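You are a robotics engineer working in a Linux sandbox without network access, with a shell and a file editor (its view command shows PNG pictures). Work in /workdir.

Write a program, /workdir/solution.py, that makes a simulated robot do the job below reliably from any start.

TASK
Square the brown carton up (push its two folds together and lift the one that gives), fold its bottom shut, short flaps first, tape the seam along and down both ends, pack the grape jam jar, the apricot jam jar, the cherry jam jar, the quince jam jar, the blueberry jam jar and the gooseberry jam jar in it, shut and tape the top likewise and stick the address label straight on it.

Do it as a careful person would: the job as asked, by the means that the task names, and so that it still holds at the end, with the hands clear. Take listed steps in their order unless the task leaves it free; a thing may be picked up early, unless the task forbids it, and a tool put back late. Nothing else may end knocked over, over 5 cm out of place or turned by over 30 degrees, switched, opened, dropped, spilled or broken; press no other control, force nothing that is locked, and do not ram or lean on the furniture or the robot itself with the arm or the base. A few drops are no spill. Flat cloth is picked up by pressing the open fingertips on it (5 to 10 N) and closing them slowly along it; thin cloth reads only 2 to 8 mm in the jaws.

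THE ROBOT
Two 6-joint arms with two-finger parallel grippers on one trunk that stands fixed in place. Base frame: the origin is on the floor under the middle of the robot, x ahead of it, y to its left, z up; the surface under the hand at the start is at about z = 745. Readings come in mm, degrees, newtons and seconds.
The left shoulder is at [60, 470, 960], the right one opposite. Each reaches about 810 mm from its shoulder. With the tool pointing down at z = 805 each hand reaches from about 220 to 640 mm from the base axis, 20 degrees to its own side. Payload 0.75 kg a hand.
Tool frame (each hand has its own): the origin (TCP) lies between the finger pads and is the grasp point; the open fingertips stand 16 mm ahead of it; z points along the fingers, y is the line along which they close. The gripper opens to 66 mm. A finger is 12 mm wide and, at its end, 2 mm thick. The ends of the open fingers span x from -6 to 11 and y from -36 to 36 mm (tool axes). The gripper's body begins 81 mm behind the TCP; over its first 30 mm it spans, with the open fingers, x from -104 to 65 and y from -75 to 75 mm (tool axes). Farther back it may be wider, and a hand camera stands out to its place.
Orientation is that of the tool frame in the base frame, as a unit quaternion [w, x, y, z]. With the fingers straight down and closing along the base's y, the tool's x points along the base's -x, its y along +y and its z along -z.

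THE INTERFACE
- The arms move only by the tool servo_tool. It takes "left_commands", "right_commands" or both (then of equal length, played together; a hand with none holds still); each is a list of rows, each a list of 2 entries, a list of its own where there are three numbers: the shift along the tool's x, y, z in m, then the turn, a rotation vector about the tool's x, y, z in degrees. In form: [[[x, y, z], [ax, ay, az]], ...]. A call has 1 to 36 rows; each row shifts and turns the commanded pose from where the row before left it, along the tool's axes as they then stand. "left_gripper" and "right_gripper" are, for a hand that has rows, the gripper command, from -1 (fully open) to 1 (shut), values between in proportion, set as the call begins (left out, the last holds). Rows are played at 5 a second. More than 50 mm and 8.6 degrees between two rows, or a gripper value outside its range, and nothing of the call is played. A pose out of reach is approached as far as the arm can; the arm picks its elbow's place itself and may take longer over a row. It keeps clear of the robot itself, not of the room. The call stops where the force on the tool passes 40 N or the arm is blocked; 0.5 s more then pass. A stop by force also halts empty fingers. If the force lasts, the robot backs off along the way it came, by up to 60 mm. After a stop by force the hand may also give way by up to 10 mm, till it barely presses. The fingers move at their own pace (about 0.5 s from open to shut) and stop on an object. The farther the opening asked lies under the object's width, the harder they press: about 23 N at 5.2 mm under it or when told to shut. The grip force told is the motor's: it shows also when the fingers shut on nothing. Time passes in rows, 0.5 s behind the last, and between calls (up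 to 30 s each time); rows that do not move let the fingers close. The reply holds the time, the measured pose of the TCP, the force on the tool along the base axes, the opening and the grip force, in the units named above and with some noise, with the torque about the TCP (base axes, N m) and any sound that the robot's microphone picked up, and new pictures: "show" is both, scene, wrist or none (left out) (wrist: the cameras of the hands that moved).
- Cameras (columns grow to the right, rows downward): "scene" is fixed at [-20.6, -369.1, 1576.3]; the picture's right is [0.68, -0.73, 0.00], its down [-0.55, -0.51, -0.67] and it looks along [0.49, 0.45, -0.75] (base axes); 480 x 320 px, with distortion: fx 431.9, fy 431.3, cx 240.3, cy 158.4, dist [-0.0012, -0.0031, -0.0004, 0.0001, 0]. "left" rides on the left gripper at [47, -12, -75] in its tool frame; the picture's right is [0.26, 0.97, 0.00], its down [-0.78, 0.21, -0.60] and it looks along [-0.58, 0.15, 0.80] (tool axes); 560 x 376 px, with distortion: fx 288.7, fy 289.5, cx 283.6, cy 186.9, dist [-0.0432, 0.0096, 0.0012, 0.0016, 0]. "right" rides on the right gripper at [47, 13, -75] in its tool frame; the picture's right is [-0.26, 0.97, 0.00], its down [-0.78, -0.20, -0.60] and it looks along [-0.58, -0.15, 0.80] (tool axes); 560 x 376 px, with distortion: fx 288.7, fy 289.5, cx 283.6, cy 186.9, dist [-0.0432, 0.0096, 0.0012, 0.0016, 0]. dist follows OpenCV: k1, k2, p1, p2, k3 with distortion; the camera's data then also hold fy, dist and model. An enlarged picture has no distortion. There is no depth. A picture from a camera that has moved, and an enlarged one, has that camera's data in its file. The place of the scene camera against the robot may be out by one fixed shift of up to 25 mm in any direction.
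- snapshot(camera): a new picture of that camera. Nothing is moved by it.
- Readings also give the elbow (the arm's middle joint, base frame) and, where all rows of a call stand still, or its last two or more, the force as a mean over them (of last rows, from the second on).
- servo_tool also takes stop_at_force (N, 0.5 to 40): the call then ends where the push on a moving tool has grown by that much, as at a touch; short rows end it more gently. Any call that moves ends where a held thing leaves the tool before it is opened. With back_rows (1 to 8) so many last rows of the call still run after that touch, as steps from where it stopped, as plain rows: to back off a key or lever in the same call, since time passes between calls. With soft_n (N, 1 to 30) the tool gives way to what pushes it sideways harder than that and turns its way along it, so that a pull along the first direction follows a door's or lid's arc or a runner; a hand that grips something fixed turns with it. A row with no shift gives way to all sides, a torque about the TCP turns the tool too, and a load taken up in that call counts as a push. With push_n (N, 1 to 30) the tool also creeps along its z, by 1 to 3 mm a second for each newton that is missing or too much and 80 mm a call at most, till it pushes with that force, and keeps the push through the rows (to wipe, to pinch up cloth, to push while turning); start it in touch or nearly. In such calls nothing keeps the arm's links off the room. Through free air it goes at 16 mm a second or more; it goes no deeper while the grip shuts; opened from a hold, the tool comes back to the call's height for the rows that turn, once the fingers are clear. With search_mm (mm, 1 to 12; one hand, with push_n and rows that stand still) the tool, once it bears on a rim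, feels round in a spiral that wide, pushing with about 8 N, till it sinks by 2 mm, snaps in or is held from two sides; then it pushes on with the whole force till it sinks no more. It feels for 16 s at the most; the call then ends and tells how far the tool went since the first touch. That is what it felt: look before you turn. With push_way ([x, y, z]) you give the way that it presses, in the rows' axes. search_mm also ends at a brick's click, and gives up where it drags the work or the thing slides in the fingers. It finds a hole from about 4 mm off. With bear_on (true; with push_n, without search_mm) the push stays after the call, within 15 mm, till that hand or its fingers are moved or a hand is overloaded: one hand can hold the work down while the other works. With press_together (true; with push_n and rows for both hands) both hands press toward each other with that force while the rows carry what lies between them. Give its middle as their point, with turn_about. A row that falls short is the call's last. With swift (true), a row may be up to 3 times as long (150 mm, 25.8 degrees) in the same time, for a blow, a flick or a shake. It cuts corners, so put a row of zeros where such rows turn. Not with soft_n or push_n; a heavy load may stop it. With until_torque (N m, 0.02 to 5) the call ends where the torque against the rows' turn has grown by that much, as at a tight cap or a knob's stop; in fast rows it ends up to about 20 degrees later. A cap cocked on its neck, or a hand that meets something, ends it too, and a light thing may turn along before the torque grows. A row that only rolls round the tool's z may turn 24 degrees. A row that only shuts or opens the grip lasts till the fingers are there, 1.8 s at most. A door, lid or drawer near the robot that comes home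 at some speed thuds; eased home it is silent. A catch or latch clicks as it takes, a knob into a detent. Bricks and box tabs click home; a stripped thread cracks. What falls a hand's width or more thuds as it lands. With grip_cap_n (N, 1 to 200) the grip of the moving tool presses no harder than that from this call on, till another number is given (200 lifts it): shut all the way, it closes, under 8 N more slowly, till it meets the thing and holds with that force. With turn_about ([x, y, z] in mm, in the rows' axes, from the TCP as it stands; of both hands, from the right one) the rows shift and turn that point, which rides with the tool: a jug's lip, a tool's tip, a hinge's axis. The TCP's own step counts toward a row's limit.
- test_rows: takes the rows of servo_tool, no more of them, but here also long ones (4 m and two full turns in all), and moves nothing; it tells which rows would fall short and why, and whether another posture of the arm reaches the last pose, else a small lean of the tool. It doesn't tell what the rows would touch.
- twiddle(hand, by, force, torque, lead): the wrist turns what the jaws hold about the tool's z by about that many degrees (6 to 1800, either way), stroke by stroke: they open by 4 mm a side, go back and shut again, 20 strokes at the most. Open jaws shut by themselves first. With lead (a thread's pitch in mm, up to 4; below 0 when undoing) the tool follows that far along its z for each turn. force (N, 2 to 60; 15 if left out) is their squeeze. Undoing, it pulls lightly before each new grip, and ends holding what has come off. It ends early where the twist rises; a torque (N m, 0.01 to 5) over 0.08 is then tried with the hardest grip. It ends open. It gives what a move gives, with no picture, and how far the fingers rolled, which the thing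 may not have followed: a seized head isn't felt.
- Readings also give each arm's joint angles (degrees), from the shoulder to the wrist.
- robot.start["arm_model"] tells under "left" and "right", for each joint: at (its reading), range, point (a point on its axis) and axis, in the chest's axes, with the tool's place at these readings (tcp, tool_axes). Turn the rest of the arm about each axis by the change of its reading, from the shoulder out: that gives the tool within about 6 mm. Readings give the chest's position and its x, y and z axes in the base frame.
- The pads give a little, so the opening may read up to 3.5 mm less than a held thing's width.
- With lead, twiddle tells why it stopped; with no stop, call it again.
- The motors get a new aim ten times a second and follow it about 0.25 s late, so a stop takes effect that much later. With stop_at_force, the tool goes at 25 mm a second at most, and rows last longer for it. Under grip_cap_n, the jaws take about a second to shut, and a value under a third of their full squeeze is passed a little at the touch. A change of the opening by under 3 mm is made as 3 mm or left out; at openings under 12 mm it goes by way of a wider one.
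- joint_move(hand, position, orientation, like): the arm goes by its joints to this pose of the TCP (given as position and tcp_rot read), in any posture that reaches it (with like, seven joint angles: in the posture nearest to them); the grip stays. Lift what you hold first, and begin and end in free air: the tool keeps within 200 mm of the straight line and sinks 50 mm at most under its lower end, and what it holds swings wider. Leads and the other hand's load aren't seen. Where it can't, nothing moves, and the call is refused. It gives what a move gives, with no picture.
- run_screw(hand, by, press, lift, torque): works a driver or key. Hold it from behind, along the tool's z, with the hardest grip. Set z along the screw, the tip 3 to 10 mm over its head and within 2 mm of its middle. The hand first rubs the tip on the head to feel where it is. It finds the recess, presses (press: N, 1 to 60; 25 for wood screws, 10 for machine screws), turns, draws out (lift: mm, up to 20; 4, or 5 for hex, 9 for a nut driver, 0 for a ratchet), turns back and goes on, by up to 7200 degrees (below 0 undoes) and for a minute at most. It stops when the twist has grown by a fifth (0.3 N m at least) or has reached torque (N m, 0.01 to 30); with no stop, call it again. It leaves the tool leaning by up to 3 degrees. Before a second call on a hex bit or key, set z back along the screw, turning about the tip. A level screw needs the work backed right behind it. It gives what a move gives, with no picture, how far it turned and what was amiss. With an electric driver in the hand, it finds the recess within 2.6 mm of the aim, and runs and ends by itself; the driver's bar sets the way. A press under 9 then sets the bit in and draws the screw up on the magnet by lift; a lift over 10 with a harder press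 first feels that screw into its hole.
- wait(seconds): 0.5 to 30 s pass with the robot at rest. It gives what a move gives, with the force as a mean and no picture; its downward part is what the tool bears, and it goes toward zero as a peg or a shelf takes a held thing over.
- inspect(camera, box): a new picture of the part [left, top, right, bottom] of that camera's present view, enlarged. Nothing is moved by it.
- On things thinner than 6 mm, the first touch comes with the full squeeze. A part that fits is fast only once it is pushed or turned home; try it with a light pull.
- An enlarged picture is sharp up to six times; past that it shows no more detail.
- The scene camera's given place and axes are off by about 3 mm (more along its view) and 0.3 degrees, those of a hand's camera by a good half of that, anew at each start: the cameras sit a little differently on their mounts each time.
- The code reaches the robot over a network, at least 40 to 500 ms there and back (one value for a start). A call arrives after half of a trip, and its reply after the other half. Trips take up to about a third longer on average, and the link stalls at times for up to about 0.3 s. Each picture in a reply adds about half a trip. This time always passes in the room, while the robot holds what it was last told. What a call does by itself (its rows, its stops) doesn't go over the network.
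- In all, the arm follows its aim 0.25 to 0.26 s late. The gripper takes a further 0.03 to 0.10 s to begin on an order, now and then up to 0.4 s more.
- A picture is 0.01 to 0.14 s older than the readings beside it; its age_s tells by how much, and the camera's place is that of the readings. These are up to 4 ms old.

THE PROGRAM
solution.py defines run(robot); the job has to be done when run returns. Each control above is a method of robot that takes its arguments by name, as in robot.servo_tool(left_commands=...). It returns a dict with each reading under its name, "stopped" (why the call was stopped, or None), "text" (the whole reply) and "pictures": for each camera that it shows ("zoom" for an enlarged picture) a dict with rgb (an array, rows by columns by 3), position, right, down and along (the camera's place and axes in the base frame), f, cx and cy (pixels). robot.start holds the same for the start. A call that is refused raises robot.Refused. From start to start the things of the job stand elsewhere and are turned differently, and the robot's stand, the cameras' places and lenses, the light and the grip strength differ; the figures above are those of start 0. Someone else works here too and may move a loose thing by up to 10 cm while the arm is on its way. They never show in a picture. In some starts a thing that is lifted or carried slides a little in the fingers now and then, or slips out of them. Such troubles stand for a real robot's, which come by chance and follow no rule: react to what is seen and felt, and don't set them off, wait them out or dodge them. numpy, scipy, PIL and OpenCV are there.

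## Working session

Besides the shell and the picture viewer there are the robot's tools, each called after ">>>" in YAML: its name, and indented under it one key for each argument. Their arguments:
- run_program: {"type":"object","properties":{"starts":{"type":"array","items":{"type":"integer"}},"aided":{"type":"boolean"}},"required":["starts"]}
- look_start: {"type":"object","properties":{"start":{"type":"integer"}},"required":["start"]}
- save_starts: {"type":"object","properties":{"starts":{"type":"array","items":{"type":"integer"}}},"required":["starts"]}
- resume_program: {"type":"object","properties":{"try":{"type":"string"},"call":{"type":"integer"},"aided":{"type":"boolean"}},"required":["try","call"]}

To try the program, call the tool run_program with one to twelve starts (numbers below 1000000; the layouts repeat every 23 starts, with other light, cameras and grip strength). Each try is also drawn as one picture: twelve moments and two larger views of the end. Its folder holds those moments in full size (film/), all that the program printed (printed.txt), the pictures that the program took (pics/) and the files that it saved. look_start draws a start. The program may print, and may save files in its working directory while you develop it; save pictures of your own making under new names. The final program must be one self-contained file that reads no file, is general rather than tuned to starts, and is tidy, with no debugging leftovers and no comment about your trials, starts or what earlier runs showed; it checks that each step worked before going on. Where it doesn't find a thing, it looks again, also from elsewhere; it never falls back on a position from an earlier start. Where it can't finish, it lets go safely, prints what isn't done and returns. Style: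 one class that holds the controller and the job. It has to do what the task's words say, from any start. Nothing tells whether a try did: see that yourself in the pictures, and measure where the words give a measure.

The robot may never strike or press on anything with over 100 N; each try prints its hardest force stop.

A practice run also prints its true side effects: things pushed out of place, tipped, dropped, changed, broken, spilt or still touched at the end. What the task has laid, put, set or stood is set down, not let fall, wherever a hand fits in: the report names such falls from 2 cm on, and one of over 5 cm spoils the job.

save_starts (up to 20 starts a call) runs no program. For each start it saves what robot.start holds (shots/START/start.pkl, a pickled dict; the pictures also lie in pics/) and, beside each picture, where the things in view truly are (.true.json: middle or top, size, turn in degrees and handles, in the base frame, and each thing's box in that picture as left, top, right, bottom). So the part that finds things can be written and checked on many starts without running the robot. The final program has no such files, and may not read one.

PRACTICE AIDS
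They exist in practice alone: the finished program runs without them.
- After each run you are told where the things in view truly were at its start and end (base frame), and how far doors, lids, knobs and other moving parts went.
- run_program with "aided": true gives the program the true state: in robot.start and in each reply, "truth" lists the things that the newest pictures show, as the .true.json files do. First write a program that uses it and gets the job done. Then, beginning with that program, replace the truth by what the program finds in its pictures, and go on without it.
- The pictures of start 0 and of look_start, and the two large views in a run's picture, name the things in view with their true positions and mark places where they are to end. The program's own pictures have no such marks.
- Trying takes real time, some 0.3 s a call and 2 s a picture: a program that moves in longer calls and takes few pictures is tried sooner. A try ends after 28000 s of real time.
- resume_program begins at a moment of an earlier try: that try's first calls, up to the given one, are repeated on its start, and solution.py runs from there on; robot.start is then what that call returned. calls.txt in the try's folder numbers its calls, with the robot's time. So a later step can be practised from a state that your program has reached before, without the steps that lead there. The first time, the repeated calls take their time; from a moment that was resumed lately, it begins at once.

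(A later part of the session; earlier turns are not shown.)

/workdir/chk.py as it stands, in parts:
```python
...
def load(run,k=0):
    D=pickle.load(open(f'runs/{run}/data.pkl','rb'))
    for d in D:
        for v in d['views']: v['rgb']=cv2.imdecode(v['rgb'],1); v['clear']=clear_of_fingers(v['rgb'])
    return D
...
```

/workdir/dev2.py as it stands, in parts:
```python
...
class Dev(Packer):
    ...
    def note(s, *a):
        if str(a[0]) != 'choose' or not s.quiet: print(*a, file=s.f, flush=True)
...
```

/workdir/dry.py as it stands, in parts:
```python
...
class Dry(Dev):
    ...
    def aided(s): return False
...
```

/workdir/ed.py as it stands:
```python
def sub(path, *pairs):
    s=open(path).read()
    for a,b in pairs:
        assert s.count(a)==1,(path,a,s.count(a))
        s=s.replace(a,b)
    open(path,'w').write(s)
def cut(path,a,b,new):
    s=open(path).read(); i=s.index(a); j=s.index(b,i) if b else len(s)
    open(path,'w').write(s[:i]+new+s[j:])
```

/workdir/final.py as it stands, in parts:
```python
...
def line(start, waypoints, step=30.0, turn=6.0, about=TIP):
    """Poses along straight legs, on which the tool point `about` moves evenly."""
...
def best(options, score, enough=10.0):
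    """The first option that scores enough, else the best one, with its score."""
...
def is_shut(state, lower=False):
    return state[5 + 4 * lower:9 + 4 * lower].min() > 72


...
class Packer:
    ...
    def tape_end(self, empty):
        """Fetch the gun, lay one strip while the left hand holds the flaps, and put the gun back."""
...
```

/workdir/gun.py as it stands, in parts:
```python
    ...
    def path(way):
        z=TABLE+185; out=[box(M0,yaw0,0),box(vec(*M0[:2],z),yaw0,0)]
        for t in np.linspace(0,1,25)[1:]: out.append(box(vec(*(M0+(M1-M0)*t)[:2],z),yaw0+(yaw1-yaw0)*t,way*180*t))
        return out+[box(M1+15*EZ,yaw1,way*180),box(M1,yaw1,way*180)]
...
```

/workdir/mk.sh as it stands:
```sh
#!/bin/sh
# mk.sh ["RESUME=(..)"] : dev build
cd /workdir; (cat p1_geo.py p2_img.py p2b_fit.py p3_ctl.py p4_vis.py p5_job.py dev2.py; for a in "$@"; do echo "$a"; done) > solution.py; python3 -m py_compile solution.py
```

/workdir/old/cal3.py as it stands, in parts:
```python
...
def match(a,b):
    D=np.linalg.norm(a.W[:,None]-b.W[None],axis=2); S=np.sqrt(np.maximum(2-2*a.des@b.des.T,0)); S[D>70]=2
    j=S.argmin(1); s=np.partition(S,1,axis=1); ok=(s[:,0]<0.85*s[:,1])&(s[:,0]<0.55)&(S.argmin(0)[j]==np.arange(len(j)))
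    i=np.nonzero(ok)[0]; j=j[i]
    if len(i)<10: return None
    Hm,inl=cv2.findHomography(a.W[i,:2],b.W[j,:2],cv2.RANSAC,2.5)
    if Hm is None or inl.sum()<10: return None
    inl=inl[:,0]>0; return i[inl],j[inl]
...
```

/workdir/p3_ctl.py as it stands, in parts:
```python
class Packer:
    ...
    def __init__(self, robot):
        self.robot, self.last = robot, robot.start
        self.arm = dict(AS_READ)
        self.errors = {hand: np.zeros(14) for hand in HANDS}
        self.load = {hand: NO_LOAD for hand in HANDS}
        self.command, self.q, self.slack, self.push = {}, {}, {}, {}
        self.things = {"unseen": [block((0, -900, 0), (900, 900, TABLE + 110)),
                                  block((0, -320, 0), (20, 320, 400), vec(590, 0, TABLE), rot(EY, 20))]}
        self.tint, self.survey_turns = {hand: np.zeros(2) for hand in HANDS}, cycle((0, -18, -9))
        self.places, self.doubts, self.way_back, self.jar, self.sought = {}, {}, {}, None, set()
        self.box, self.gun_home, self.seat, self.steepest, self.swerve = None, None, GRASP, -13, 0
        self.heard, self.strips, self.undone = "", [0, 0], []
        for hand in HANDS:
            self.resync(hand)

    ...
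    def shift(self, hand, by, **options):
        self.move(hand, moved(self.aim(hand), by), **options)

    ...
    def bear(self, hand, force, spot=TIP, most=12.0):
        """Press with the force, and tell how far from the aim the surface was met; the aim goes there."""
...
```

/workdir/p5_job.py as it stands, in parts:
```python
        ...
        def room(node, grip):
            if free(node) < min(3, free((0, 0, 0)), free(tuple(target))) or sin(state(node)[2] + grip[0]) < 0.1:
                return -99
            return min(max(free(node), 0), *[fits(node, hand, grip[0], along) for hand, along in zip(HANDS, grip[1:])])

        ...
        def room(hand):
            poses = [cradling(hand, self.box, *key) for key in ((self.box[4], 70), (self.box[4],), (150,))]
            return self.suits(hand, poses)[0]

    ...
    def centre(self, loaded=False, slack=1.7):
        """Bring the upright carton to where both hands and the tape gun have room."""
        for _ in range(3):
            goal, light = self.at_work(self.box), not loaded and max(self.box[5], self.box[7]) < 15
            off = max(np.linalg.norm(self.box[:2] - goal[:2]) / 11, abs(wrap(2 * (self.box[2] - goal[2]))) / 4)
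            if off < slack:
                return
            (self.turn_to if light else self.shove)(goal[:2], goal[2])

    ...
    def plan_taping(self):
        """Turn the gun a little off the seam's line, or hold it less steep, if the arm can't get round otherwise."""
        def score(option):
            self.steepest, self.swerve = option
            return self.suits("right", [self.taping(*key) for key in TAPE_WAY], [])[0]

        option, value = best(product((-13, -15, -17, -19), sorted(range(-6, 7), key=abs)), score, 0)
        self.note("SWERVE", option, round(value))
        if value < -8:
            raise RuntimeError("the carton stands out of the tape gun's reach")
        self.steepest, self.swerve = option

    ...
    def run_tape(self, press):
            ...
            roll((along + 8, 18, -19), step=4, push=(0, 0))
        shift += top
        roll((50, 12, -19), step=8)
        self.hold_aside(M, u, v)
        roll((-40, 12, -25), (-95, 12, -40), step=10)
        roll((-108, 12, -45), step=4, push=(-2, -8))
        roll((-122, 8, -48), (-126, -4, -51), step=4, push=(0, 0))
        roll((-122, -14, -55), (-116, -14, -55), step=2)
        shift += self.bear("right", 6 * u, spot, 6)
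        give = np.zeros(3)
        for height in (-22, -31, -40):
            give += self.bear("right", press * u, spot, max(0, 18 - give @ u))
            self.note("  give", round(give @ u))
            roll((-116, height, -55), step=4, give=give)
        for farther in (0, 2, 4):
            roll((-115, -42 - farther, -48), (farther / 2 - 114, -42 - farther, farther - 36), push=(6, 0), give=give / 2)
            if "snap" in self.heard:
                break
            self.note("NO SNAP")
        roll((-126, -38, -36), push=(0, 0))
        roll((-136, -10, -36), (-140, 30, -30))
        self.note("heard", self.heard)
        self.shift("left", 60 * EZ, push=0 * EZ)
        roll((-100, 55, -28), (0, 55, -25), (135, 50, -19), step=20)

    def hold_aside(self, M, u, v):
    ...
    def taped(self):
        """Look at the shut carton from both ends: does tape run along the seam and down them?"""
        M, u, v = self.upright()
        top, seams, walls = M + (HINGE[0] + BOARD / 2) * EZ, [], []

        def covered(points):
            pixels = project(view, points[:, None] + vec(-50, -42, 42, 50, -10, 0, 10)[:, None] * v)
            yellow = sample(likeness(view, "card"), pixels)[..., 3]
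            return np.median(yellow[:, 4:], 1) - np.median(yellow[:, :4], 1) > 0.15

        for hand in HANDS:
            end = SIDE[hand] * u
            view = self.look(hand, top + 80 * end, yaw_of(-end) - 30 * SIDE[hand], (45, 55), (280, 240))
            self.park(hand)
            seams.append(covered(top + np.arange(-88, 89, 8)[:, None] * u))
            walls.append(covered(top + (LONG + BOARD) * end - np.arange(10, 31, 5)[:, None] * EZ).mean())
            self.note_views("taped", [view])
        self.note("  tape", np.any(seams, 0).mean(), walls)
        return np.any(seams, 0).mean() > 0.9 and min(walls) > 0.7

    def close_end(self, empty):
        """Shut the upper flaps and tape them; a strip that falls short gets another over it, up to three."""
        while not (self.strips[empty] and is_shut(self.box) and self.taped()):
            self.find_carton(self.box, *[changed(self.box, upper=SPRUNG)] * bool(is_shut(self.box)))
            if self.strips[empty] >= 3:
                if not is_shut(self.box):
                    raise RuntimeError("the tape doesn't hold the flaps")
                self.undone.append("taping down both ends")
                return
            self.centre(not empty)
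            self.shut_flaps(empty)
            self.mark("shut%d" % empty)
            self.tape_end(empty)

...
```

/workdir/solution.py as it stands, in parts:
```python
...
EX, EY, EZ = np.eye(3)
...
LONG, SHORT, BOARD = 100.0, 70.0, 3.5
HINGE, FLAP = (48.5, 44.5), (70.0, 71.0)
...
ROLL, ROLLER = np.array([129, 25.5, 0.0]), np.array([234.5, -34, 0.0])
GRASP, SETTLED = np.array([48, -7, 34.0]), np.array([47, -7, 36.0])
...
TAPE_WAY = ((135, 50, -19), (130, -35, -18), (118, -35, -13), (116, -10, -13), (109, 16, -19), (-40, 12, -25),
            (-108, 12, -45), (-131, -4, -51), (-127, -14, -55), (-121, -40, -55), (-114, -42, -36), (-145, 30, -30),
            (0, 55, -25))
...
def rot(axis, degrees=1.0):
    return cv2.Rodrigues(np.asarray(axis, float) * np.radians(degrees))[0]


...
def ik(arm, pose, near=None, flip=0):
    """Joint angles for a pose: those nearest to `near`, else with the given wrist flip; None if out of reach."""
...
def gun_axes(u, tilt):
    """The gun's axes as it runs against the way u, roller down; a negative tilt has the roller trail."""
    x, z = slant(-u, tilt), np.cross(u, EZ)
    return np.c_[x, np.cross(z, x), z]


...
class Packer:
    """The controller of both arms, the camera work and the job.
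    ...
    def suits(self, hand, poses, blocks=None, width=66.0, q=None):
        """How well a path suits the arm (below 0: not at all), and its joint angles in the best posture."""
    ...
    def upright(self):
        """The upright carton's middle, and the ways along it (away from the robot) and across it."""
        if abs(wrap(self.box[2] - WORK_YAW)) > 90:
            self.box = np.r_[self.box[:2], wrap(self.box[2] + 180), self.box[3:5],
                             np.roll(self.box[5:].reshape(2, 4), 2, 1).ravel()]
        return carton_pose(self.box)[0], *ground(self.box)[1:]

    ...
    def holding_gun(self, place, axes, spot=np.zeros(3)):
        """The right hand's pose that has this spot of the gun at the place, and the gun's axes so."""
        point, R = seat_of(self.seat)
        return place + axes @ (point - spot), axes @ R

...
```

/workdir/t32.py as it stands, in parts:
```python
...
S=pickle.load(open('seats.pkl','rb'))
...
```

```bash
cd /workdir && cat > /tmp/sw.py <<'EOF'
import sys,pickle; sys.path.insert(0,'/workdir')
import numpy as np
import solution as S
from solution import *
import os
os.chdir('/tmp')
class R:
    start=pickle.load(open('/workdir/shots/0/start.pkl','rb'))
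    dry=True
b=S.Packer(R)
def taping(along,height,tilt,lean,swerve):
    (M,u,_)=b.upright()
    place = M + along * u + (HINGE[0] + BOARD / 2 + height) * EZ
    axes = rot(u, lean) @ gun_axes(rot(EZ, swerve) @ u, tilt)
    return b.holding_gun(place, axes, ROLLER)
n,st=pickle.load(open('/workdir/runs/158_start312/st.pkl','rb'))['shut1']
b.__dict__.update(st); b.seat=SETTLED
for box in ((315,12,-28),(324,8,-32.6),(338,10,-35.5)):
    b.box=b.box.copy(); b.box[:3]=box
    b.steepest,b.swerve=-15,0
    v,ang=b.suits('right',[b.taping(*k) for k in TAPE_WAY[:5]],[])
    print(box)
    for key in ((135,50,-19),(130,-35,-18),(116,-35,-13),(116,-10,-13),(116,4,-16),(109,16,-19)):
        o=[]
        for lean in (-8,-4,0,4,8):
            q=ik(b.arm['right'],taping(*key,lean,0),ang[0])
            o.append('%4d/%3d'%(q[3],q[4]) if q is not None else '   none ')
        print('  ',key,*o)
EOF
python3 /tmp/sw.py
```

```text
(315, 12, -28)
   (135, 50, -19)   -5/ 51   -5/ 43   -4/ 36   -3/ 29   -2/ 21
   (130, -35, -18)   -6/ 35   -6/ 28   -6/ 20   -5/ 13   -4/  6
   (116, -35, -13)    0/ 37    2/ 29    5/ 22   11/ 15   26/  9
   (116, -10, -13)    0/ 42    2/ 34    4/ 27    8/ 20   17/ 13
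   (116, 4, -16)   -4/ 43   -3/ 36   -3/ 28   -1/ 21    0/ 14
   (109, 16, -19)   -9/ 44  -10/ 37  -11/ 30  -13/ 23  -17/ 16
(324, 8, -32.6)
   (135, 50, -19)  170/-51  169/-44  168/-36  167/-29  164/-22
   (130, -35, -18)  168/-35  166/-28  162/-21  156/-14  138/ -8
   (116, -35, -13)  175/-37  175/-29  175/-22  174/-15  174/ -7
   (116, -10, -13)  175/-41  175/-34  175/-26  176/-19  176/-12
   (116, 4, -16)  171/-43  170/-36  168/-29  166/-21  161/-14
   (109, 16, -19)  165/-45  163/-38  160/-31  155/-24  147/-18
(338, 10, -35.5)
   (135, 50, -19)  168/-52  167/-45  165/-37  162/-30  158/-23
   (130, -35, -18)  165/-37  162/-29  158/-22  149/-16  129/-10
   (116, -35, -13)  172/-37  171/-30  169/-23  166/-15  157/ -8
   (116, -10, -13)  173/-42  172/-34  171/-27  169/-20  165/-13
   (116, 4, -16)  168/-44  167/-37  164/-30  160/-23  153/-16
   (109, 16, -19)  163/-46  161/-39  157/-32  151/-26  141/-20
```

```bash
cd /workdir && cat >> /tmp/sw.py <<'EOF'
print()
for box in ((315,12,-28),(338,10,-35.5)):
    b.box[:3]=box; b.steepest,b.swerve=-13,0
    poses=[b.taping(*k) for k in TAPE_WAY]
    for flip in (0,1):
        print(box,flip)
        for k,p in zip(TAPE_WAY,poses):
            q=ik(b.arm['right'],p,flip=flip); print('   ',k,None if q is None else q.round().astype(int))
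EOF
python3 /tmp/sw.py | tail -57
```

```text
(315, 12, -28) 0
    (135, 50, -19) [ 52   7  81  -5  36 163]
    (130, -35, -18) [ 52   9  93  -6  22 165]
    (118, -35, -13) [ 51  12  86   3  30 160]
    (116, -10, -13) [ 51  12  82   2  35 161]
    (109, 16, -19) [ 56   6  88 -12  30 171]
    (-40, 12, -25) [  81   11   84  -47   44 -151]
    (-108, 12, -45) [ 100   28   68  -66   65 -146]
    (-131, -4, -51) [ 104   36   61  -70   70 -147]
    (-127, -14, -55) [ 105   39   62  -73   71 -146]
    (-121, -40, -55) [ 104   39   66  -74   69 -141]
    (-114, -42, -36) [  96   25   78  -64   55 -135]
    (-145, 30, -30) [  97   23   64  -53   62 -148]
    (0, 55, -25) [  76    8   79  -38   45 -163]
(315, 12, -28) 1
    (135, 50, -19) [ 52   7  81 175 -36 -17]
    (130, -35, -18) [ 52   9  93 174 -22 -15]
    (118, -35, -13) [  51   12   86 -177  -30  -20]
    (116, -10, -13) [  51   12   82 -178  -35  -19]
    (109, 16, -19) [ 56   6  88 168 -30  -9]
    (-40, 12, -25) [ 81  11  84 133 -44  29]
    (-108, 12, -45) [100  28  68 114 -65  34]
    (-131, -4, -51) [104  36  61 110 -70  33]
    (-127, -14, -55) [105  39  62 107 -71  34]
    (-121, -40, -55) [104  39  66 106 -69  39]
    (-114, -42, -36) [ 96  25  78 116 -55  45]
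    (-145, 30, -30) [ 97  23  64 127 -62  32]
    (0, 55, -25) [ 76   8  79 142 -45  17]
(338, 10, -35.5) 0
    (135, 50, -19) [ 52   7  80 -15  38 175]
    (130, -35, -18) [  52    9   93  -21   24 -177]
    (118, -35, -13) [ 50  12  86  -8  30 174]
    (116, -10, -13) [ 50  12  82  -8  35 173]
    (109, 16, -19) [  56    7   87  -23   33 -175]
    (-40, 12, -25) [  80   16   77  -49   49 -147]
    (-108, 12, -45) [  96   37   52  -64   71 -151]
    (-131, -4, -51) [ 100   48   40  -67   77 -155]
    (-127, -14, -55) [ 100   51   39  -70   77 -155]
    (-121, -40, -55) [ 100   50   46  -71   75 -149]
    (-114, -42, -36) [  93   32   66  -62   61 -138]
    (-145, 30, -30) [  93   33   48  -52   69 -150]
    (0, 55, -25) [  75   13   73  -42   51 -158]
(338, 10, -35.5) 1
    (135, 50, -19) [ 52   7  80 165 -38  -5]
    (130, -35, -18) [ 52   9  93 159 -24   3]
    (118, -35, -13) [ 50  12  86 172 -30  -6]
    (116, -10, -13) [ 50  12  82 172 -35  -7]
    (109, 16, -19) [ 56   7  87 157 -33   5]
    (-40, 12, -25) [ 80  16  77 131 -49  33]
    (-108, 12, -45) [ 96  37  52 116 -71  29]
    (-131, -4, -51) [100  48  40 113 -77  25]
    (-127, -14, -55) [100  51  39 110 -77  25]
    (-121, -40, -55) [100  50  46 109 -75  31]
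    (-114, -42, -36) [ 93  32  66 118 -61  42]
    (-145, 30, -30) [ 93  33  48 128 -69  30]
    (0, 55, -25) [ 75  13  73 138 -51  22]
```

```bash
cd /workdir && cat > /tmp/yaw.py <<'EOF'
import glob,re,sys
import numpy as np
out={'2':[], '10':[]}
for d in sorted(glob.glob('runs/*_start*'), key=lambda s:(int(s.split('/')[1].split('_')[0]),s)):
    n=int(d.split('/')[1].split('_')[0])
    if n<int(sys.argv[1]): continue
    try: L=open(d+'/log.txt').read().split('\n')
    except: continue
    stage=''; boxes=[]
    for i,l in enumerate(L):
        if l.startswith('== '): stage=l[3:5].strip()
        m=re.match(r'  BOX (-?\d+) (-?\d+) y(-?[\d.]+) r(-?\d+) k([\d.]+) \[(.*?)\|',l)
        if m: boxes.append((float(m[1]),float(m[2]),(float(m[3])+90)%180-90,[float(x) for x in m[6].split()]))
        if l.startswith('MARK shut') and stage in out:
            k=len(boxes)-1
            while k>0 and max(boxes[k][3])>60 and (boxes[k][3][1]>40 or boxes[k][3][0]>75): k-=1
            out[stage].append((*boxes[k][:3],*boxes[-1][:3]))
            if stage=='2': print(d[5:], ' '.join('%.1f'%b[2] for b in boxes[k:]), '| pos', boxes[k][:2], boxes[-1][:2])
for s,o in out.items():
    o=np.array(o); print(s,len(o),o.mean(0).round(1),o.std(0).round(1),'drift',(o[:,3:]-o[:,:3]).mean(0).round(1),(o[:,3:]-o[:,:3]).std(0).round(1))
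EOF
python3 /tmp/yaw.py 128 | tail -60; sed -n '361,486p' p5_job.py
```

```text
129_start233 -34.4 -35.0 | pos (337.0, 11.0) (337.0, 7.0)
129_start234 -31.6 -32.0 | pos (328.0, 12.0) (327.0, 10.0)
129_start237 -33.6 -34.2 | pos (327.0, 16.0) (327.0, 16.0)
129_start237 -33.6 -34.2 -36.5 -37.2 -52.9 -27.4 -13.5 -13.4 -58.8 -55.1 -52.1 -50.2 | pos (327.0, 16.0) (358.0, 9.0)
129_start237 -33.6 -34.2 -36.5 -37.2 -52.9 -27.4 -13.5 -13.4 -58.8 -55.1 -52.1 -50.2 -51.5 -51.8 -30.9 -19.2 -18.9 -34.6 -31.8 -19.1 -18.4 -63.2 -50.1 -36.9 -37.7 -47.7 -49.3 -46.7 -44.3 | pos (327.0, 16.0) (364.0, -4.0)
129_start239 -36.2 -35.0 | pos (320.0, 24.0) (316.0, 23.0)
129_start241 -34.9 -31.5 | pos (330.0, 16.0) (327.0, 19.0)
129_start242 -32.3 -31.1 | pos (310.0, 20.0) (307.0, 21.0)
129_start243 -34.2 -33.9 | pos (329.0, 15.0) (332.0, 9.0)
129_start244 -35.3 -36.8 | pos (328.0, 19.0) (330.0, 12.0)
129_start248 -31.9 -33.6 | pos (319.0, 19.0) (316.0, 14.0)
129_start249 -34.8 -33.5 | pos (331.0, 19.0) (334.0, 16.0)
129_start251 -36.1 -31.2 | pos (312.0, 19.0) (318.0, 10.0)
136_start253 -32.9 -33.9 | pos (320.0, 9.0) (319.0, 3.0)
136_start254 -32.4 -33.0 | pos (321.0, 19.0) (321.0, 11.0)
136_start255 -34.4 -35.7 | pos (328.0, 15.0) (329.0, 8.0)
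136_start258 -38.6 -36.7 | pos (334.0, -18.0) (335.0, -22.0)
136_start259 -34.7 -35.2 | pos (325.0, 15.0) (330.0, 15.0)
136_start261 -32.8 -33.3 | pos (314.0, 19.0) (313.0, 14.0)
136_start263 -35.8 -34.2 | pos (324.0, 22.0) (319.0, 23.0)
136_start268 -34.2 -33.3 | pos (333.0, 9.0) (331.0, 7.0)
136_start269 -28.5 -28.1 | pos (320.0, 17.0) (321.0, 13.0)
136_start270 -33.0 -34.2 | pos (321.0, 10.0) (318.0, 10.0)
136_start273 -34.1 -33.4 | pos (326.0, 16.0) (326.0, 16.0)
136_start273 -34.1 -33.4 -33.8 -34.0 -32.5 | pos (326.0, 16.0) (347.0, 2.0)
136_start275 -33.5 -35.0 | pos (330.0, 17.0) (331.0, 13.0)
140_start278 -33.9 -35.1 | pos (327.0, 13.0) (327.0, 6.0)
140_start279 -31.0 -32.5 | pos (322.0, 15.0) (326.0, 7.0)
140_start280 -30.7 -32.1 | pos (314.0, 14.0) (315.0, 6.0)
140_start280 -30.7 -32.1 -31.7 -31.5 -35.3 -35.0 | pos (314.0, 14.0) (332.0, 11.0)
140_start281 -38.0 -39.3 | pos (346.0, -11.0) (340.0, -19.0)
140_start282 -30.9 -32.0 | pos (324.0, 13.0) (326.0, 12.0)
140_start284 -31.7 -30.7 | pos (314.0, 24.0) (315.0, 19.0)
140_start285 -30.3 -30.3 | pos (324.0, 13.0) (322.0, 11.0)
140_start285 -30.3 -30.3 -29.8 -30.1 -32.9 -31.5 | pos (324.0, 13.0) (353.0, -4.0)
140_start287 -32.0 -32.6 | pos (314.0, 17.0) (312.0, 14.0)
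140_start291 -34.7 -33.3 | pos (328.0, 17.0) (330.0, 15.0)
140_start291 -34.7 -33.3 -33.9 -34.2 -32.5 | pos (328.0, 17.0) (351.0, -2.0)
140_start292 -33.2 -32.8 | pos (327.0, 20.0) (329.0, 15.0)
140_start294 -31.9 -32.0 | pos (320.0, 23.0) (319.0, 18.0)
140_start297 -35.0 -33.4 | pos (315.0, 16.0) (314.0, 15.0)
158_start312 -31.3 -30.0 | pos (314.0, 14.0) (315.0, 12.0)
158_start312 -31.3 -30.0 -30.7 -30.9 -35.0 -33.4 | pos (314.0, 14.0) (359.0, -8.0)
158_start312 -31.3 -30.0 -30.7 -30.9 -35.0 -33.4 -33.8 -33.7 -36.9 -36.5 | pos (314.0, 14.0) (338.0, 7.0)
158_start321 -32.6 -32.6 | pos (326.0, 12.0) (324.0, 8.0)
158_start321 -32.6 -32.6 -33.4 -33.5 -32.7 | pos (326.0, 12.0) (324.0, 10.0)
2 46 [323.5  14.6 -33.3 328.3   9.3 -33.9] [ 7.3  7.2  2.  12.9  9.2  3.5] drift [ 4.8 -5.3 -0.7] [11.7  5.4  3.3]
10 35 [337.1  12.  -36.1 336.6  11.7 -35.7] [5.5 7.  0.8 7.1 8.1 0.9] drift [-0.5 -0.2  0.4] [2.5 2.7 0.4]
    def crease_short_flaps(self, deepest):
        """Fold each short flap in beyond level while the other hand backs the carton, and let it spring back."""
        for flap in (0, 2, 1, 3):
            self.upright()
            if flap % 2 == 0 and self.box[5 + flap] > 18:
                self.roll_flap(flap, -35, -10)
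            if flap % 2 and self.box[5 + flap] < 15:
                self.roll_flap(flap, 48, 24)
                if self.box[5 + flap] < 8:
                    self.roll_flap(2 * np.argmax(self.box[5:9:2]), -24, -8)
                    self.roll_flap(flap, 48, 24)
        M, u, _ = self.upright()
        if min(self.box[6], self.box[8]) > 45:
            return
        first = {"left": min(self.box[8], 30), "right": min(self.box[6], 30)}
        options = list(product((20, 30), (0, 10, -10, 20, -20, 30, -30), (1, -1)))
        hands = {hand: self.plan(hand, partial(folding, M, -SIDE[hand] * u, False, 44, 0), options,
                                 [(first[hand], 95, 18), (0, 15), (45, 50), (90, 50), (deepest, 50)]) for hand in HANDS}
        for hand in HANDS:
            self.go(hand, hands[hand](first[hand], 95, 18), hands[hand](90, 50))
        self.confirm(within=13)
        self.play({hand: line(self.aim(hand), [hands[hand](first[hand], 55, out) for out in (18, 4)], 12)
                   for hand in HANDS}, dict.fromkeys(HANDS, 44))
        for hand in HANDS:
            sweep = [hands[hand](angle, 54) for angle in np.linspace(first[hand], deepest, 9)]
            self.move(hand, *sweep, *sweep[:1:-1], step=12)
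        self.move_both(hands, (20, 95, 10))
        self.find_carton(changed(self.box, upper=(self.box[5], 55, self.box[7], 55)))
        if min(self.box[6], self.box[8]) < 30:
            raise RuntimeError("a short flap stays up")

    def hold_short_flaps(self):
        """The open right hand holds both short flaps down, one under each finger; returns its pose over them."""
        M, u, _ = self.upright()
        left = partial(folding, M, u, False, 0, 20, 35, 0, 1)
        right = partial(folding, M, -u, False, 66, 15, 0, -14, -1)
        self.go("left", left(20, 85), left(90, 42))
        self.go("right", right(30, 90), right(92, 66), moved(right(92, 67), 60 * EZ))
        self.confirm()
        self.move("left", left(45, 50), left(70, 44), left(93, 42), step=12, grip=0)
        self.move("right", right(35, 55), right(45, 52), right(70, 52), right(92, 54), step=12, grip=66)
        self.move("right", moved(right(92, 69), -3 * EZ), step=5, push=-6 * EZ - 2 * u)
        goal = self.aim("right")
        for _ in range(3):
            short = (self.measured("right")[0] - goal[0]) @ u
            if short > 2:
                self.shift("right", -0.8 * short * u, step=3)
        self.move("left", left(70, 44), left(45, 50), left(10, 95, 10), step=12)
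        self.box = changed(self.box, upper=(self.box[5], 90, self.box[7], 90))
        self.note_state()
        return moved(right(92, 67), 70 * EZ)

    def start_long_flap(self, empty):
        """The left hand folds its long flap over the short ones; gives the poses by which it lets go again.

        The empty carton would slide away from a push, so there the jaws take the flap and roll it.
        """
        (M, _, v), beside = self.upright(), self.fixed() + self.other_arm("left")
        if empty:
            roll = self.plan("left", lambda along, lean, roll, angle: pinching(self.box, 2, angle, 16, along, lean, roll),
                             product((-70, -55), (55, 45), (1, -1)), [(0,), (25,), (45,)], beside)
            self.go("left", backed(roll(0), 70), roll(65))
            self.move("left", roll(0), step=15, grip=40)
            self.pinch("left")
            self.move("left", *map(roll, range(5, 46, 5)), push=-8 * EZ)
            return [roll(55), roll(65)], [roll(55), roll(45), roll(35)], backed(roll(30), 70)
        push = self.plan("left", partial(creeping, M, -v), product((-60, -75), (50, 35, 65), (-1, 1)),
                         [(0, 95, 25), (0, 58), (48, 52), (65, 52)], beside, 0)
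        self.go("left", push(0, 95, 25), push(65, 52))
        self.move("left", push(0, 62, 20), step=12, grip=0)
        self.move("left", *[push(angle, 60) for angle in (0, 8, 15, 22, 30)], push(40, 55), push(48, 52), step=8)
        return [push(65, 52)], [push(45, 55), push(25, 60)], push(10, 95, 10)

    def shut_flaps(self, empty):
        """Shut the upper flaps, short ones first; the left hand ends astride the seam and holds them."""
        fresh = self.box[6:9:2].min() < 45 or self.box[5:9:2].max() < 25
        if fresh:
            self.crease_short_flaps(115 if empty else 106)
            above = self.hold_short_flaps()
            onward, back, away = self.start_long_flap(empty)
            self.note("LONG", self.lag("left"), self.last["left_gripper_width"])
            if np.linalg.norm(self.lag("left")) > 16 or self.last["left_gripper_width"] > 10:
                raise RuntimeError("a short flap is in the long one's way")
            self.move("right", above, step=12, push=0 * EZ)
            self.move("left", *onward, step=8, push=-12 * EZ * empty)
            self.box = changed(self.box, upper=(self.box[5], 90, 65, 90))
            self.note_state()
        M, _, v = self.upright()

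        def pushing(middle, side, roll, angle, radius, out=0):
            return folding(M, v, True, 0, np.interp(angle, (60, 90), (middle, -45)), 30, side, roll, angle, radius, out)

        right = self.plan("right", pushing, product((15, 0, -15), (0, 10, -10, 20, -20, 30, -30), (-1, 1)),
                          [(0, 95, 30), (0, 50), (45, 50), (90, 50)], self.fixed() + self.other_arm("right"), 0)
        self.go("right", right(0, 95, 30), right(90, 50))
        self.move("right", right(0, 60, 20), step=12, grip=0)
        self.move("right", *[right(angle, 61) for angle in (0, 8, 15, 22, 30)], right(45, 55), right(60, 52), step=8)
        self.note_state()
        self.move("right", right(75, 50), right(90, 48), step=8, push=-15 * EZ)
        self.note_state()
        if fresh:
            self.move("left", *back, step=8, push=0 * EZ)
            self.grip("left", 30)
            self.move("left", away)
        self.box = changed(self.box, upper=(85, 90, 32, 90))
        self.note_state()

        def astride(along, side, roll, angle, radius, out=0):
            return creeping(M, -v, along, side, roll, angle, radius, out - 33, 0)

        left = self.plan("left", astride, product((-15, -25), (50, 40, 60), (-1, 1)), [(0, 100, 5), (30, 52), (90, 38)],
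                         self.fixed() + self.other_arm("left"))
        self.go("left", left(0, 100, 5), left(90, 38))
        self.grip("left", 66)
        self.move("left", left(10, 55), left(30, 52), left(45, 48), left(60, 44), step=10)
        self.move("left", left(75, 41), left(90, 38), step=6, push=-25 * EZ)
        self.note_state()
        if abs(self.lag("left")[2]) > 8:
            raise RuntimeError("the flaps don't lie flat")
        self.move("right", right(70, 55), moved(right(60, 55), 60 * EZ - 50 * v), step=12, push=0 * EZ)
        self.find_carton(changed(self.box, upper=SHUT), changed(self.box, upper=(52, 85, 85, 85)), hands=["right"])
        if not is_shut(self.box):
            raise RuntimeError("a flap has sprung open")

    # ------------------------------------------------------------------ tape
```

```bash
cd /workdir && cat /tmp/gap.py; grep -h "HEARD.*snap" runs/1[34]*_start*/log.txt | awk '{print $3}' | sort | uniq -c | sort -rn | head -12; for r in 140_start278 ; do grep -n "HEARD.*snap" -B3 runs/$r/log.txt | cut -c1-120; done
```

```text
import sys,pickle,glob,os
sys.path[:0]=['/tmp','/workdir']
import numpy as np, cv2
from new_sol import *
from surv import U
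out={}
for f in sorted(glob.glob('/workdir/runs/1[2-5][0-9]_*/data.pkl')):
    D=U(open(f,'rb')).load(); T=[d for d in D if d['kind']=='taped']
    log=open(f.replace('data.pkl','log.txt')).read().split('\n')
    for a,b in zip(T[::2],T[1::2]):
        rows=[]
        for d in (a,b):
            v=d['views'][0]; v['rgb']=cv2.imdecode(v['rgb'],1); box=d['box']; M=carton_pose(box)[0]; _,u,w=ground(box); top=M+(HINGE[0]+BOARD/2)*EZ
            pts=top+np.arange(-108,109,4)[:,None]*u
            px=project(v,pts[:,None]+vec(-50,-42,42,50,-10,0,10)[:,None]*w); y=sample(likeness(v,'card'),px)[...,3]
            rows.append(np.median(y[:,4:],1)-np.median(y[:,:4],1)>0.15)
        s=''.join('.LR#'[int(l)+2*int(r)] for l,r in zip(*rows))
        # log lines of the last run_tape before this view
        k=max([i for i,l in enumerate(log) if l.startswith('.') and l[1:2].isdigit() and int(l[1:].split()[0])<a['n']])
        back=[l for l in log[max(0,k-130):k]]
        flags=[w for w in ('BEHIND','NO RIP','NO SNAP') for l in back if l.startswith(w)]
        print(f.split('/')[3].ljust(13),a['stage'][-6:],a['n'],s,flags)
     24 run_tape:2121
     20 run_tape:2108
      3 run_tape:2110
      1 run_tape:2119
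      1 run_tape:2116
      1 run_tape:2097
336-.338 p run_tape:2119 |r [147 149 1015] e[8.5 -2.6 1.6] F[-4 8 -4] w23
337-.339 p bear:1140 |r [147 149 1015] e[8.7 -2.5 1.6] F[-3 7 -2] w23
338-  give 18
339:.340 p run_tape:2119 |r [148 150 1008] e[9 -2.4 2.8] F[-5 13 -3] w23 HEARD snap
--
692-.674 p bear:1140 |r [141 165 949] e[1.7 -1.5 1.9] F[-3 -4 -5] w22
693-  give 4
694-.675 p run_tape:2119 |r [140 164 940] e[1.6 -1.8 2.1] F[-4 8 -4] w22
695:.676 p run_tape:2121 |r [178 136 974] e[-3 0.5 1.3] F[-6 17 -3] w22 HEARD rip, snap
```

```bash
cd /workdir && cp -r p*.py dev2.py bak/157/ 2>/dev/null; python3 - <<'EOF'
from ed import sub
sub('p5_job.py',
('''        """Turn the gun a little off the seam's line, or hold it less steep, if the arm can't get round otherwise."""
''','''        """Hold the gun less steep if the arm can't get round otherwise, or else turn it a little off the seam's line.

        A gun so turned is pushed aside by the walls, and slips round in the jaws.
        """
'''),
('''        option, value = best(product((-13, -15, -17, -19), sorted(range(-6, 7), key=abs)), score, 0)
''','''        options = sorted(product((-13, -15, -17, -19), range(-6, 7)), key=lambda o: (o[0] < -15, abs(o[1])))
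        option, value = best(options, score, -3)
'''),
('''        shift += self.bear("right", 6 * u, spot, 6)
''','''        self.note("heard", self.heard)
        self.torn, self.heard = "snap" in self.heard, ""
        shift += self.bear("right", 6 * u, spot, 6)
'''),
('''        self.note("heard", self.heard)
        self.shift("left"''','''        self.note("then", self.heard)
        self.shift("left"'''),
('np.arange(-88, 89, 8)[:, None] * u','np.arange(-96, 97, 4)[:, None] * u'),
('np.any(seams, 0).mean() > 0.9 and','np.any(seams, 0).mean() > 0.95 and'),
('''a strip that falls short gets another over it, up to three."""
        while not (self.strips[empty] and is_shut(self.box) and self.taped()):''',
'''a strip that tears or falls short gets another over it, up to three."""
        while not (self.strips[empty] and is_shut(self.box) and not self.torn and self.taped()):'''),
)
sub('p3_ctl.py',('self.heard, self.strips, self.undone = "", [0, 0], []','self.heard, self.strips, self.torn, self.undone = "", [0, 0], False, []'))
EOF
grep -n "at_work" p*.py; python3 /tmp/gap.py 2>/dev/null | python3 -c "
import sys,collections
c=collections.Counter()
for l in sys.stdin:
    s=[w for w in l.split() if len(w)==55][0]; m=s[3:-3].count('.'); c[m]+=1
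    if 0<m<40 or 'BEHIND' in l: print(l.rstrip()[:120])
print(c)"
```

```text
p5_job.py:10:    def at_work(self, state):
p5_job.py:300:            goal, light = self.at_work(self.box), not loaded and max(self.box[5], self.box[7]) < 15
p5_job.py:708:        end, walls = self.at_work(lying), plates(lying)[:4]
123_start80   ts top 765 LR............RR####################################### []
126_start200  bottom 295 ##RRRRRRRRRRRRRRR#######............................L#R []
136_start269  bottom 313 ..............RRRRRRRRRRRRRRRRRRRRR....RRR............R []
Counter({0: 92, 46: 2, 11: 1, 28: 1, 25: 1, 44: 1, 41: 1, 48: 1})
```

```bash
cd /workdir && cat > /tmp/yaw2.py <<'EOF'
import glob,re,sys
import numpy as np
o=[]
for d in sorted(glob.glob('runs/*_start*'), key=lambda s:(int(s.split('/')[1].split('_')[0]),s)):
    n=int(d.split('/')[1].split('_')[0])
    if n<int(sys.argv[1]): continue
    try: L=open(d+'/log.txt').read().split('\n')
    except: continue
    boxes=[]; k0=None
    for i,l in enumerate(L):
        m=re.match(r'  BOX (-?\d+) (-?\d+) y(-?[\d.]+) r(-?\d+) k([\d.]+) \[(.*?)\|',l)
        if m: boxes.append((float(m[1]),float(m[2]),(float(m[3])+90)%180-90,float(m[5])))
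        if l.startswith('MARK 2'): k0=len(boxes)-1
        if l.startswith('MARK shut1') and k0 is not None and k0>=0:
            b=boxes[k0:]; o.append((*b[0],*b[-2],*b[-1])); print(d[5:],*['%d,%d,%.1f,k%.0f'%x for x in b]); break
o=np.array(o); print(o.mean(0).round(1),o.std(0).round(1))
EOF
python3 /tmp/yaw2.py 136 | tail -32; sed -n '215,265p' p5_job.py
```

```text
136_start253 333,8,-35.7,k90 333,8,-35.8,k90 332,1,-32.5,k88 332,2,-31.0,k87 320,9,-32.9,k88 319,3,-33.9,k92
136_start254 325,13,-35.5,k91 325,12,-35.5,k91 326,10,-34.2,k90 330,12,-31.4,k88 321,19,-32.4,k88 321,11,-33.0,k93
136_start255 333,12,-35.7,k89 333,12,-35.7,k89 336,8,-35.0,k89 340,9,-33.8,k88 328,15,-34.4,k88 329,8,-35.7,k93
136_start258 339,-27,-39.1,k90 339,-27,-39.1,k90 340,-26,-39.2,k89 341,-24,-38.3,k88 334,-18,-38.6,k88 335,-22,-36.7,k93
136_start259 326,15,-35.6,k91 327,14,-35.6,k91 329,9,-34.5,k91 333,9,-32.5,k90 325,15,-34.7,k89 330,15,-35.2,k92
136_start261 327,13,-35.4,k91 327,13,-35.3,k90 324,9,-32.8,k89 324,13,-32.1,k88 314,19,-32.8,k88 313,14,-33.3,k94
136_start263 334,10,-35.5,k89 334,9,-35.5,k89 332,11,-34.8,k89 332,13,-33.4,k88 324,22,-35.8,k88 319,23,-34.2,k93
136_start268 341,3,-35.8,k90 341,3,-35.8,k90 341,3,-34.8,k89 342,4,-33.8,k89 333,9,-34.2,k88 331,7,-33.3,k93
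136_start269 333,19,-35.1,k91 333,19,-35.1,k91 329,11,-28.6,k86 333,13,-26.4,k85 320,17,-28.5,k88 321,13,-28.1,k93
136_start270 334,11,-35.3,k90 334,11,-35.1,k90 332,4,-30.4,k85 332,5,-29.4,k85 321,10,-33.0,k88 318,10,-34.2,k93
136_start273 335,11,-35.5,k90 335,11,-35.5,k90 334,6,-33.6,k88 338,7,-32.4,k88 326,16,-34.1,k88 326,16,-33.4,k93
136_start275 335,10,-35.3,k89 335,10,-35.3,k89 337,6,-33.4,k88 341,9,-32.5,k88 330,17,-33.5,k88 331,13,-35.0,k93
140_start278 335,9,-36.5,k91 335,9,-36.4,k91 335,5,-35.0,k90 338,5,-33.2,k89 327,13,-33.9,k88 327,6,-35.1,k93
140_start279 326,16,-35.1,k91 327,15,-35.6,k91 327,7,-31.5,k88 331,9,-29.6,k87 322,15,-31.0,k88 326,7,-32.5,k93
140_start280 327,17,-35.5,k90 327,16,-35.5,k90 323,7,-29.8,k86 325,9,-28.6,k85 314,14,-30.7,k88 315,6,-32.1,k93
140_start281 352,-19,-38.6,k90 351,-19,-38.6,k90 353,-19,-37.5,k89 355,-19,-37.1,k89 346,-11,-38.0,k88 340,-19,-39.3,k93
140_start282 334,12,-35.1,k90 334,12,-35.1,k90 331,4,-29.5,k86 333,6,-29.1,k87 324,13,-30.9,k89 326,12,-32.0,k92
140_start284 327,14,-35.0,k90 326,14,-35.0,k90 325,11,-32.1,k88 327,15,-30.9,k87 314,24,-31.7,k88 315,19,-30.7,k93
140_start285 334,11,-35.7,k90 334,11,-35.7,k90 332,5,-31.2,k88 334,8,-28.8,k87 324,13,-30.3,k88 322,11,-30.3,k94
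140_start287 326,15,-35.5,k90 326,15,-35.5,k90 324,7,-31.7,k87 328,9,-31.1,k87 314,17,-32.0,k88 312,14,-32.6,k93
140_start291 335,9,-35.4,k89 335,9,-35.3,k89 337,8,-34.7,k88 338,10,-33.6,k86 328,17,-34.7,k87 330,15,-33.3,k93
140_start292 336,14,-35.3,k90 336,14,-35.2,k90 336,11,-32.8,k89 338,13,-32.0,k88 327,20,-33.2,k88 329,15,-32.8,k93
140_start294 331,19,-36.0,k91 331,19,-36.0,k91 329,14,-32.4,k88 331,17,-30.9,k88 320,23,-31.9,k89 319,18,-32.0,k92
140_start297 325,7,-35.6,k88 325,7,-35.6,k88 325,5,-34.8,k88 326,7,-33.4,k87 315,16,-35.0,k88 314,15,-33.4,k93
158_start312 325,14,-35.2,k90 325,13,-35.4,k90 322,8,-30.8,k86 325,7,-29.5,k86 314,14,-31.3,k88 315,12,-30.0,k93
158_start321 335,8,-35.2,k89 335,9,-35.3,k89 333,3,-31.5,k86 335,5,-30.8,k86 326,12,-32.6,k88 324,8,-32.6,k92
[332.4   9.4 -35.7  90.  323.5  13.5 -33.2  88.1 323.3   9.6 -33.3  92.9] [ 6.  10.1  1.   0.8  7.3  9.   2.2  0.3  7.2  9.8  2.2  0.4]
    def turn_to(self, place, yaw):
        """Lift the upright carton a little by a long flap, and set it down at this place and yaw, or halfway there."""
        start = self.box
        turns = sorted((wrap(yaw - start[2]), wrap(yaw + 180 - start[2])), key=abs)
        options = [(hand, changed(start, place, start[2] + share * turn), 35, flap, along, lean, 0, roll)
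                   for share in (1, 0.5) for turn in turns if abs(turn) < 125 for lean in (0, 15, -15)
                   for along in (0, -40, 40) for hand in HANDS for flap in (2, 0) for roll in (1, -1)]
        (hand, *option), value = best(options, lambda o: self.suits(o[0], carrying(start, *o[1:]))[0], 6)
        self.note("TURN", hand, option[0][:3], option[1:], round(value))
        if value < -10:
            raise RuntimeError("no hand has room to turn the carton")
        self.carry(hand, carrying(start, *option), option[0])

    def square_up(self):
        """Squeeze the two folds toward each other, farther each time, until the tube springs back square.

        Half-open jaws centre the folds. A sharp fold would wedge in them and be pinched flat, so it is pushed with
        narrow jaws whose grip is capped.
        """
        def room(hand):
            poses = [cradling(hand, self.box, *key) for key in ((self.box[4], 70), (self.box[4],), (150,))]
            return self.suits(hand, poses)[0]

        farthest = 142
        for _ in range(8):
            tube, skew = self.box, self.box[4]
            if skew > 85:
                return
            if abs(fold_line(tube) - 90) > 25 or min(map(room, HANDS)) < -5:
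                upright = self.standing(skew)
                self.turn_to(upright[:2], upright[2])
                continue
            hands = {hand: partial(cradling, hand, tube) for hand in HANDS}
            width, end, cap = (26, farthest, UNCAPPED) if skew > 61 else (np.interp(skew, (28, 52), (7, 14)), 108, 4)
            self.go_both(hands, [(skew, 70), (skew,), (150,)])
            self.confirm()
            self.move_both(hands, (skew, 10), grip=60, step=15)
            self.move_both(hands, (skew, 7), grip=26)
            self.move_both(hands, (skew, 7, width), step=5)
            self.move_both(hands, (skew, 7, width), grip=width, grip_cap_n=cap)
            self.move_both(hands, (skew, 3, width), (skew, 0, width),
                           *[(angle, -4, width) for angle in np.linspace(skew, end, 12)], step=10)
            self.note_state()
            self.call("wait", seconds=6)
            self.move_both(hands, *[(angle, 0, width) for angle in np.linspace(end, skew, 8)], (skew, 30),
                           step=10, grip=26, grip_cap_n=UNCAPPED)
            sprung = 70 if end < farthest else 90
            self.find_carton(changed(tube, yaw=tube[2] + diagonal(skew)[1] - diagonal(sprung)[1], skew=sprung), tube)
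            farthest += 5 * (skew > 61)
        raise RuntimeError("the carton won't stay square")
```

```bash
cd /workdir && python3 - <<'EOF'
from ed import sub
sub('p5_job.py',
('''        """Bring the upright carton to where both hands and the tape gun have room."""
''','''        """Bring the upright carton to where both hands and the tape gun have room.

        The loose tube is set a little askew, for it turns as its flaps are worked.
        """
'''),
('''            off = max(np.linalg.norm(self.box[:2] - goal[:2]) / 11,''','''            goal[2] -= 2 * (light and not is_shut(self.box, lower=True))
            off = max(np.linalg.norm(self.box[:2] - goal[:2]) / 11,'''))
EOF
grep -n "def is_shut" -A5 p*.py; grep -n "def changed" -A12 p*.py; sed -n 40,70p dry.py; ./mk.sh "MAXTROUBLE=14" "UNTIL=3"; nproc
```

```text
p1_geo.py:446:def is_shut(state, lower=False):
p1_geo.py-447-    return state[5 + 4 * lower:9 + 4 * lower].min() > 72
p1_geo.py-448-
p1_geo.py-449-
p1_geo.py-450-def plainest(state):
p1_geo.py-451-    """The same carton, told so that a lying open one has a skew under 90, and a flat one has no bent flaps."""
p1_geo.py:433:def changed(state, place=None, yaw=None, roll=None, skew=None, upper=None):
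p1_geo.py-434-    new = state.copy()
p1_geo.py-435-    for part, value in ((slice(2), place), (2, yaw), (3, roll), (4, skew), (slice(5, 9), upper)):
p1_geo.py-436-        if value is not None:
p1_geo.py-437-            new[part] = value
p1_geo.py-438-    return new
p1_geo.py-439-
p1_geo.py-440-
p1_geo.py-441-def opened(flat):
p1_geo.py-442-    """The flat as it springs back once its far fold has been raised."""
p1_geo.py-443-    return changed(flat, flat[:2] - 15 * heading(flat[2])[:2], skew=39)
p1_geo.py-444-
p1_geo.py-445-
    def taped(s):
        M,u,v=s.upright()
        for hand in HANDS: end=SIDE[hand]*u; s.look(hand,M+50*EZ+80*end,yaw_of(-end)-30*SIDE[hand],(45,55),(280,240)); s.park(hand)
        return True
    def labelled(s): s.lab=getattr(s,'lab',0)+1; return s.lab>1
    def aided(s): return False
    def mark(s,n): pass
    def bear(s,*a,**k): return np.zeros(3)
def leaf(k):
    if not os.path.exists(f'/workdir/truth/leaf{k}.pkl'):
        import vt; V,T=vt.surv(k); x,sup=locate(V[::2],'white',leaflet_shape,vec(630,0,0),(20,20,8),120,range(-24,25,6)); pickle.dump(x,open(f'/workdir/truth/leaf{k}.pkl','wb'))
    return pickle.load(open(f'/workdir/truth/leaf{k}.pkl','rb'))
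def make(k):
    os.chdir('/workdir'); L=leaf(k%23); os.makedirs(f'/tmp/dry/{k}',exist_ok=True); os.chdir(f'/tmp/dry/{k}')
    f=Fake(k); b=Dry(f); f.b=b; b.L=pickle.load(open(f'/workdir/truth/{k%23}.pkl','rb')); b.rng=np.random.default_rng(k); b.leaf=L; return b
def one(k):
    t=time.time(); b=make(k); sys.stdout=open('/dev/null','w')
    try: b.work(); o='end'
    except Exception as e: o='' if 'until' in repr(e) else f'FAIL {b.stage}: {e!r} '+'/'.join(f'{x.name}:{x.lineno}' for x in traceback.extract_tb(e.__traceback__)[-3:])
    log=open('log.txt').read().split('\n'); out=[]
    for l in log:
        w=l.split()
        if not w: continue
        if w[0]=='TROUBLE': out.append('!'+w[1].split('/')[-2].split(':')[0]+'/'+w[1].split('/')[-1].split(':')[0])
        elif w[0]=='WAY': out.append('W')
        elif w[0] in('GOAL','STAND','TURN','SHOVE','ROLL','righting','TIP','LABEL','PACK','SWERVE'): out.append('' if w[0] in('PACK','SWERVE') and float(w[-1])>=2 else w[0][:2]+(w[-1] if float(w[-1])<6 else ''))
        elif w[0]=='PLAN' and float(w[3])<0: out.append(w[2][:6]+w[3])
    return f'{k} {" ".join(out)} {o} {time.time()-t:.0f}s'
if __name__=='__main__':
    from multiprocessing import Pool
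    with Pool(2) as p:
2
```

```bash
cd /workdir && python3 - <<'EOF'
from ed import sub
sub('dry.py',("    def aided(s): return False\n","    def aided(s): return False\n    def tape_end(s,e): super().tape_end(e); s.torn=False\n"))
EOF
time python3 dry.py 0 1 2 3 4 5 6 7 8 9 10 11 12 13 14 15 16 17 18 19 20 21 22; for k in $(seq 0 22); do grep SWERVE /tmp/dry/$k/log.txt | head -1; done | sort | uniq -c
```

```text
0 GO ST TU RO1 RO1 SW-1 SW-1 SW-1  7s
1 GO W GO ST TU RO1 RO1 SW0 SW0 SW0  7s
2 GO W GO ST TU TU RO1 RO1     11s
3 GO ST TU RO1 RO1     7s
4 GO W GO ST TU TU RO1 RO1 SW-1 SW-1 SW-1  7s
5 GO2 W GO2 W GO2 ST TU RO3 RO1     40s
6 GO W GO ST TU TU RO2 RO1 SW0 SW0 SW0  7s
7 GO W GO ST TU TU TU RO1 RO1 SW0 SW0 SW0  7s
8 GO W GO ST TU RO1 RO1 SW-999 !tape_end/plan_taping SH4     11s
9 GO W GO W GO ST TU TU TU RO1 RO1     9s
10 GO W GO ST TU TU TU TU TU RO1 RO1 SW-1 SW-1 SW-1  9s
11 GO ST TU TU TU RO5 RO1 SW1 SW1 SW1  7s
12 GO W GO W GO ST TU RO1 RO1 SW0 SW0 SW0  9s
13 GO W GO ST TU TU TU RO1 RO1     8s
14 GO W GO ST TU TU RO1 RO1 SW-2 SW-2 SW-2  8s
15 GO W GO ST TU RO1 RO1     21s
16 GO W GO ST TU TU RO1 RO1 SW-3 SW-3 SW-3  8s
17 GO W GO ST TU RO1 RO1     7s
18 GO ST-2 TU TU RO1 RO1 SW-2 SW-2 SW-2  7s
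19 GO W GO W GO ST TU RO1 RO1     11s
20 GO W GO ST TU RO1 RO-1 SW-1 SW-1 SW-1  7s
21 GO W GO W GO ST TU TU TU RO1 RO-2 SW-1 SW-1 SW-1  11s
22 GO W GO ST TU TU TU RO1 RO1 SW-999 !tape_end/plan_taping SH4 SW-3 SW-3 SW-3  10s
      1 SWERVE (-13, 0) -1
      1 SWERVE (-13, 0) -2
      2 SWERVE (-13, 0) -999
      2 SWERVE (-13, 0) 0
      1 SWERVE (-13, 0) 1
      1 SWERVE (-13, 0) 2
      1 SWERVE (-13, 1) -2
      1 SWERVE (-13, 2) -1
      1 SWERVE (-13, 2) 0
      1 SWERVE (-13, 2) 6
      1 SWERVE (-13, 3) -1
      1 SWERVE (-13, 3) 0
      1 SWERVE (-13, 4) -3
      1 SWERVE (-13, 5) -1
      1 SWERVE (-15, 0) 4
      1 SWERVE (-15, 0) 6
      1 SWERVE (-15, 1) 3
      1 SWERVE (-15, 4) 3
      1 SWERVE (-15, 6) -1
      2 SWERVE (-15, 6) 2
real	1m58.504s
user	3m51.412s
sys	0m0.348s
```

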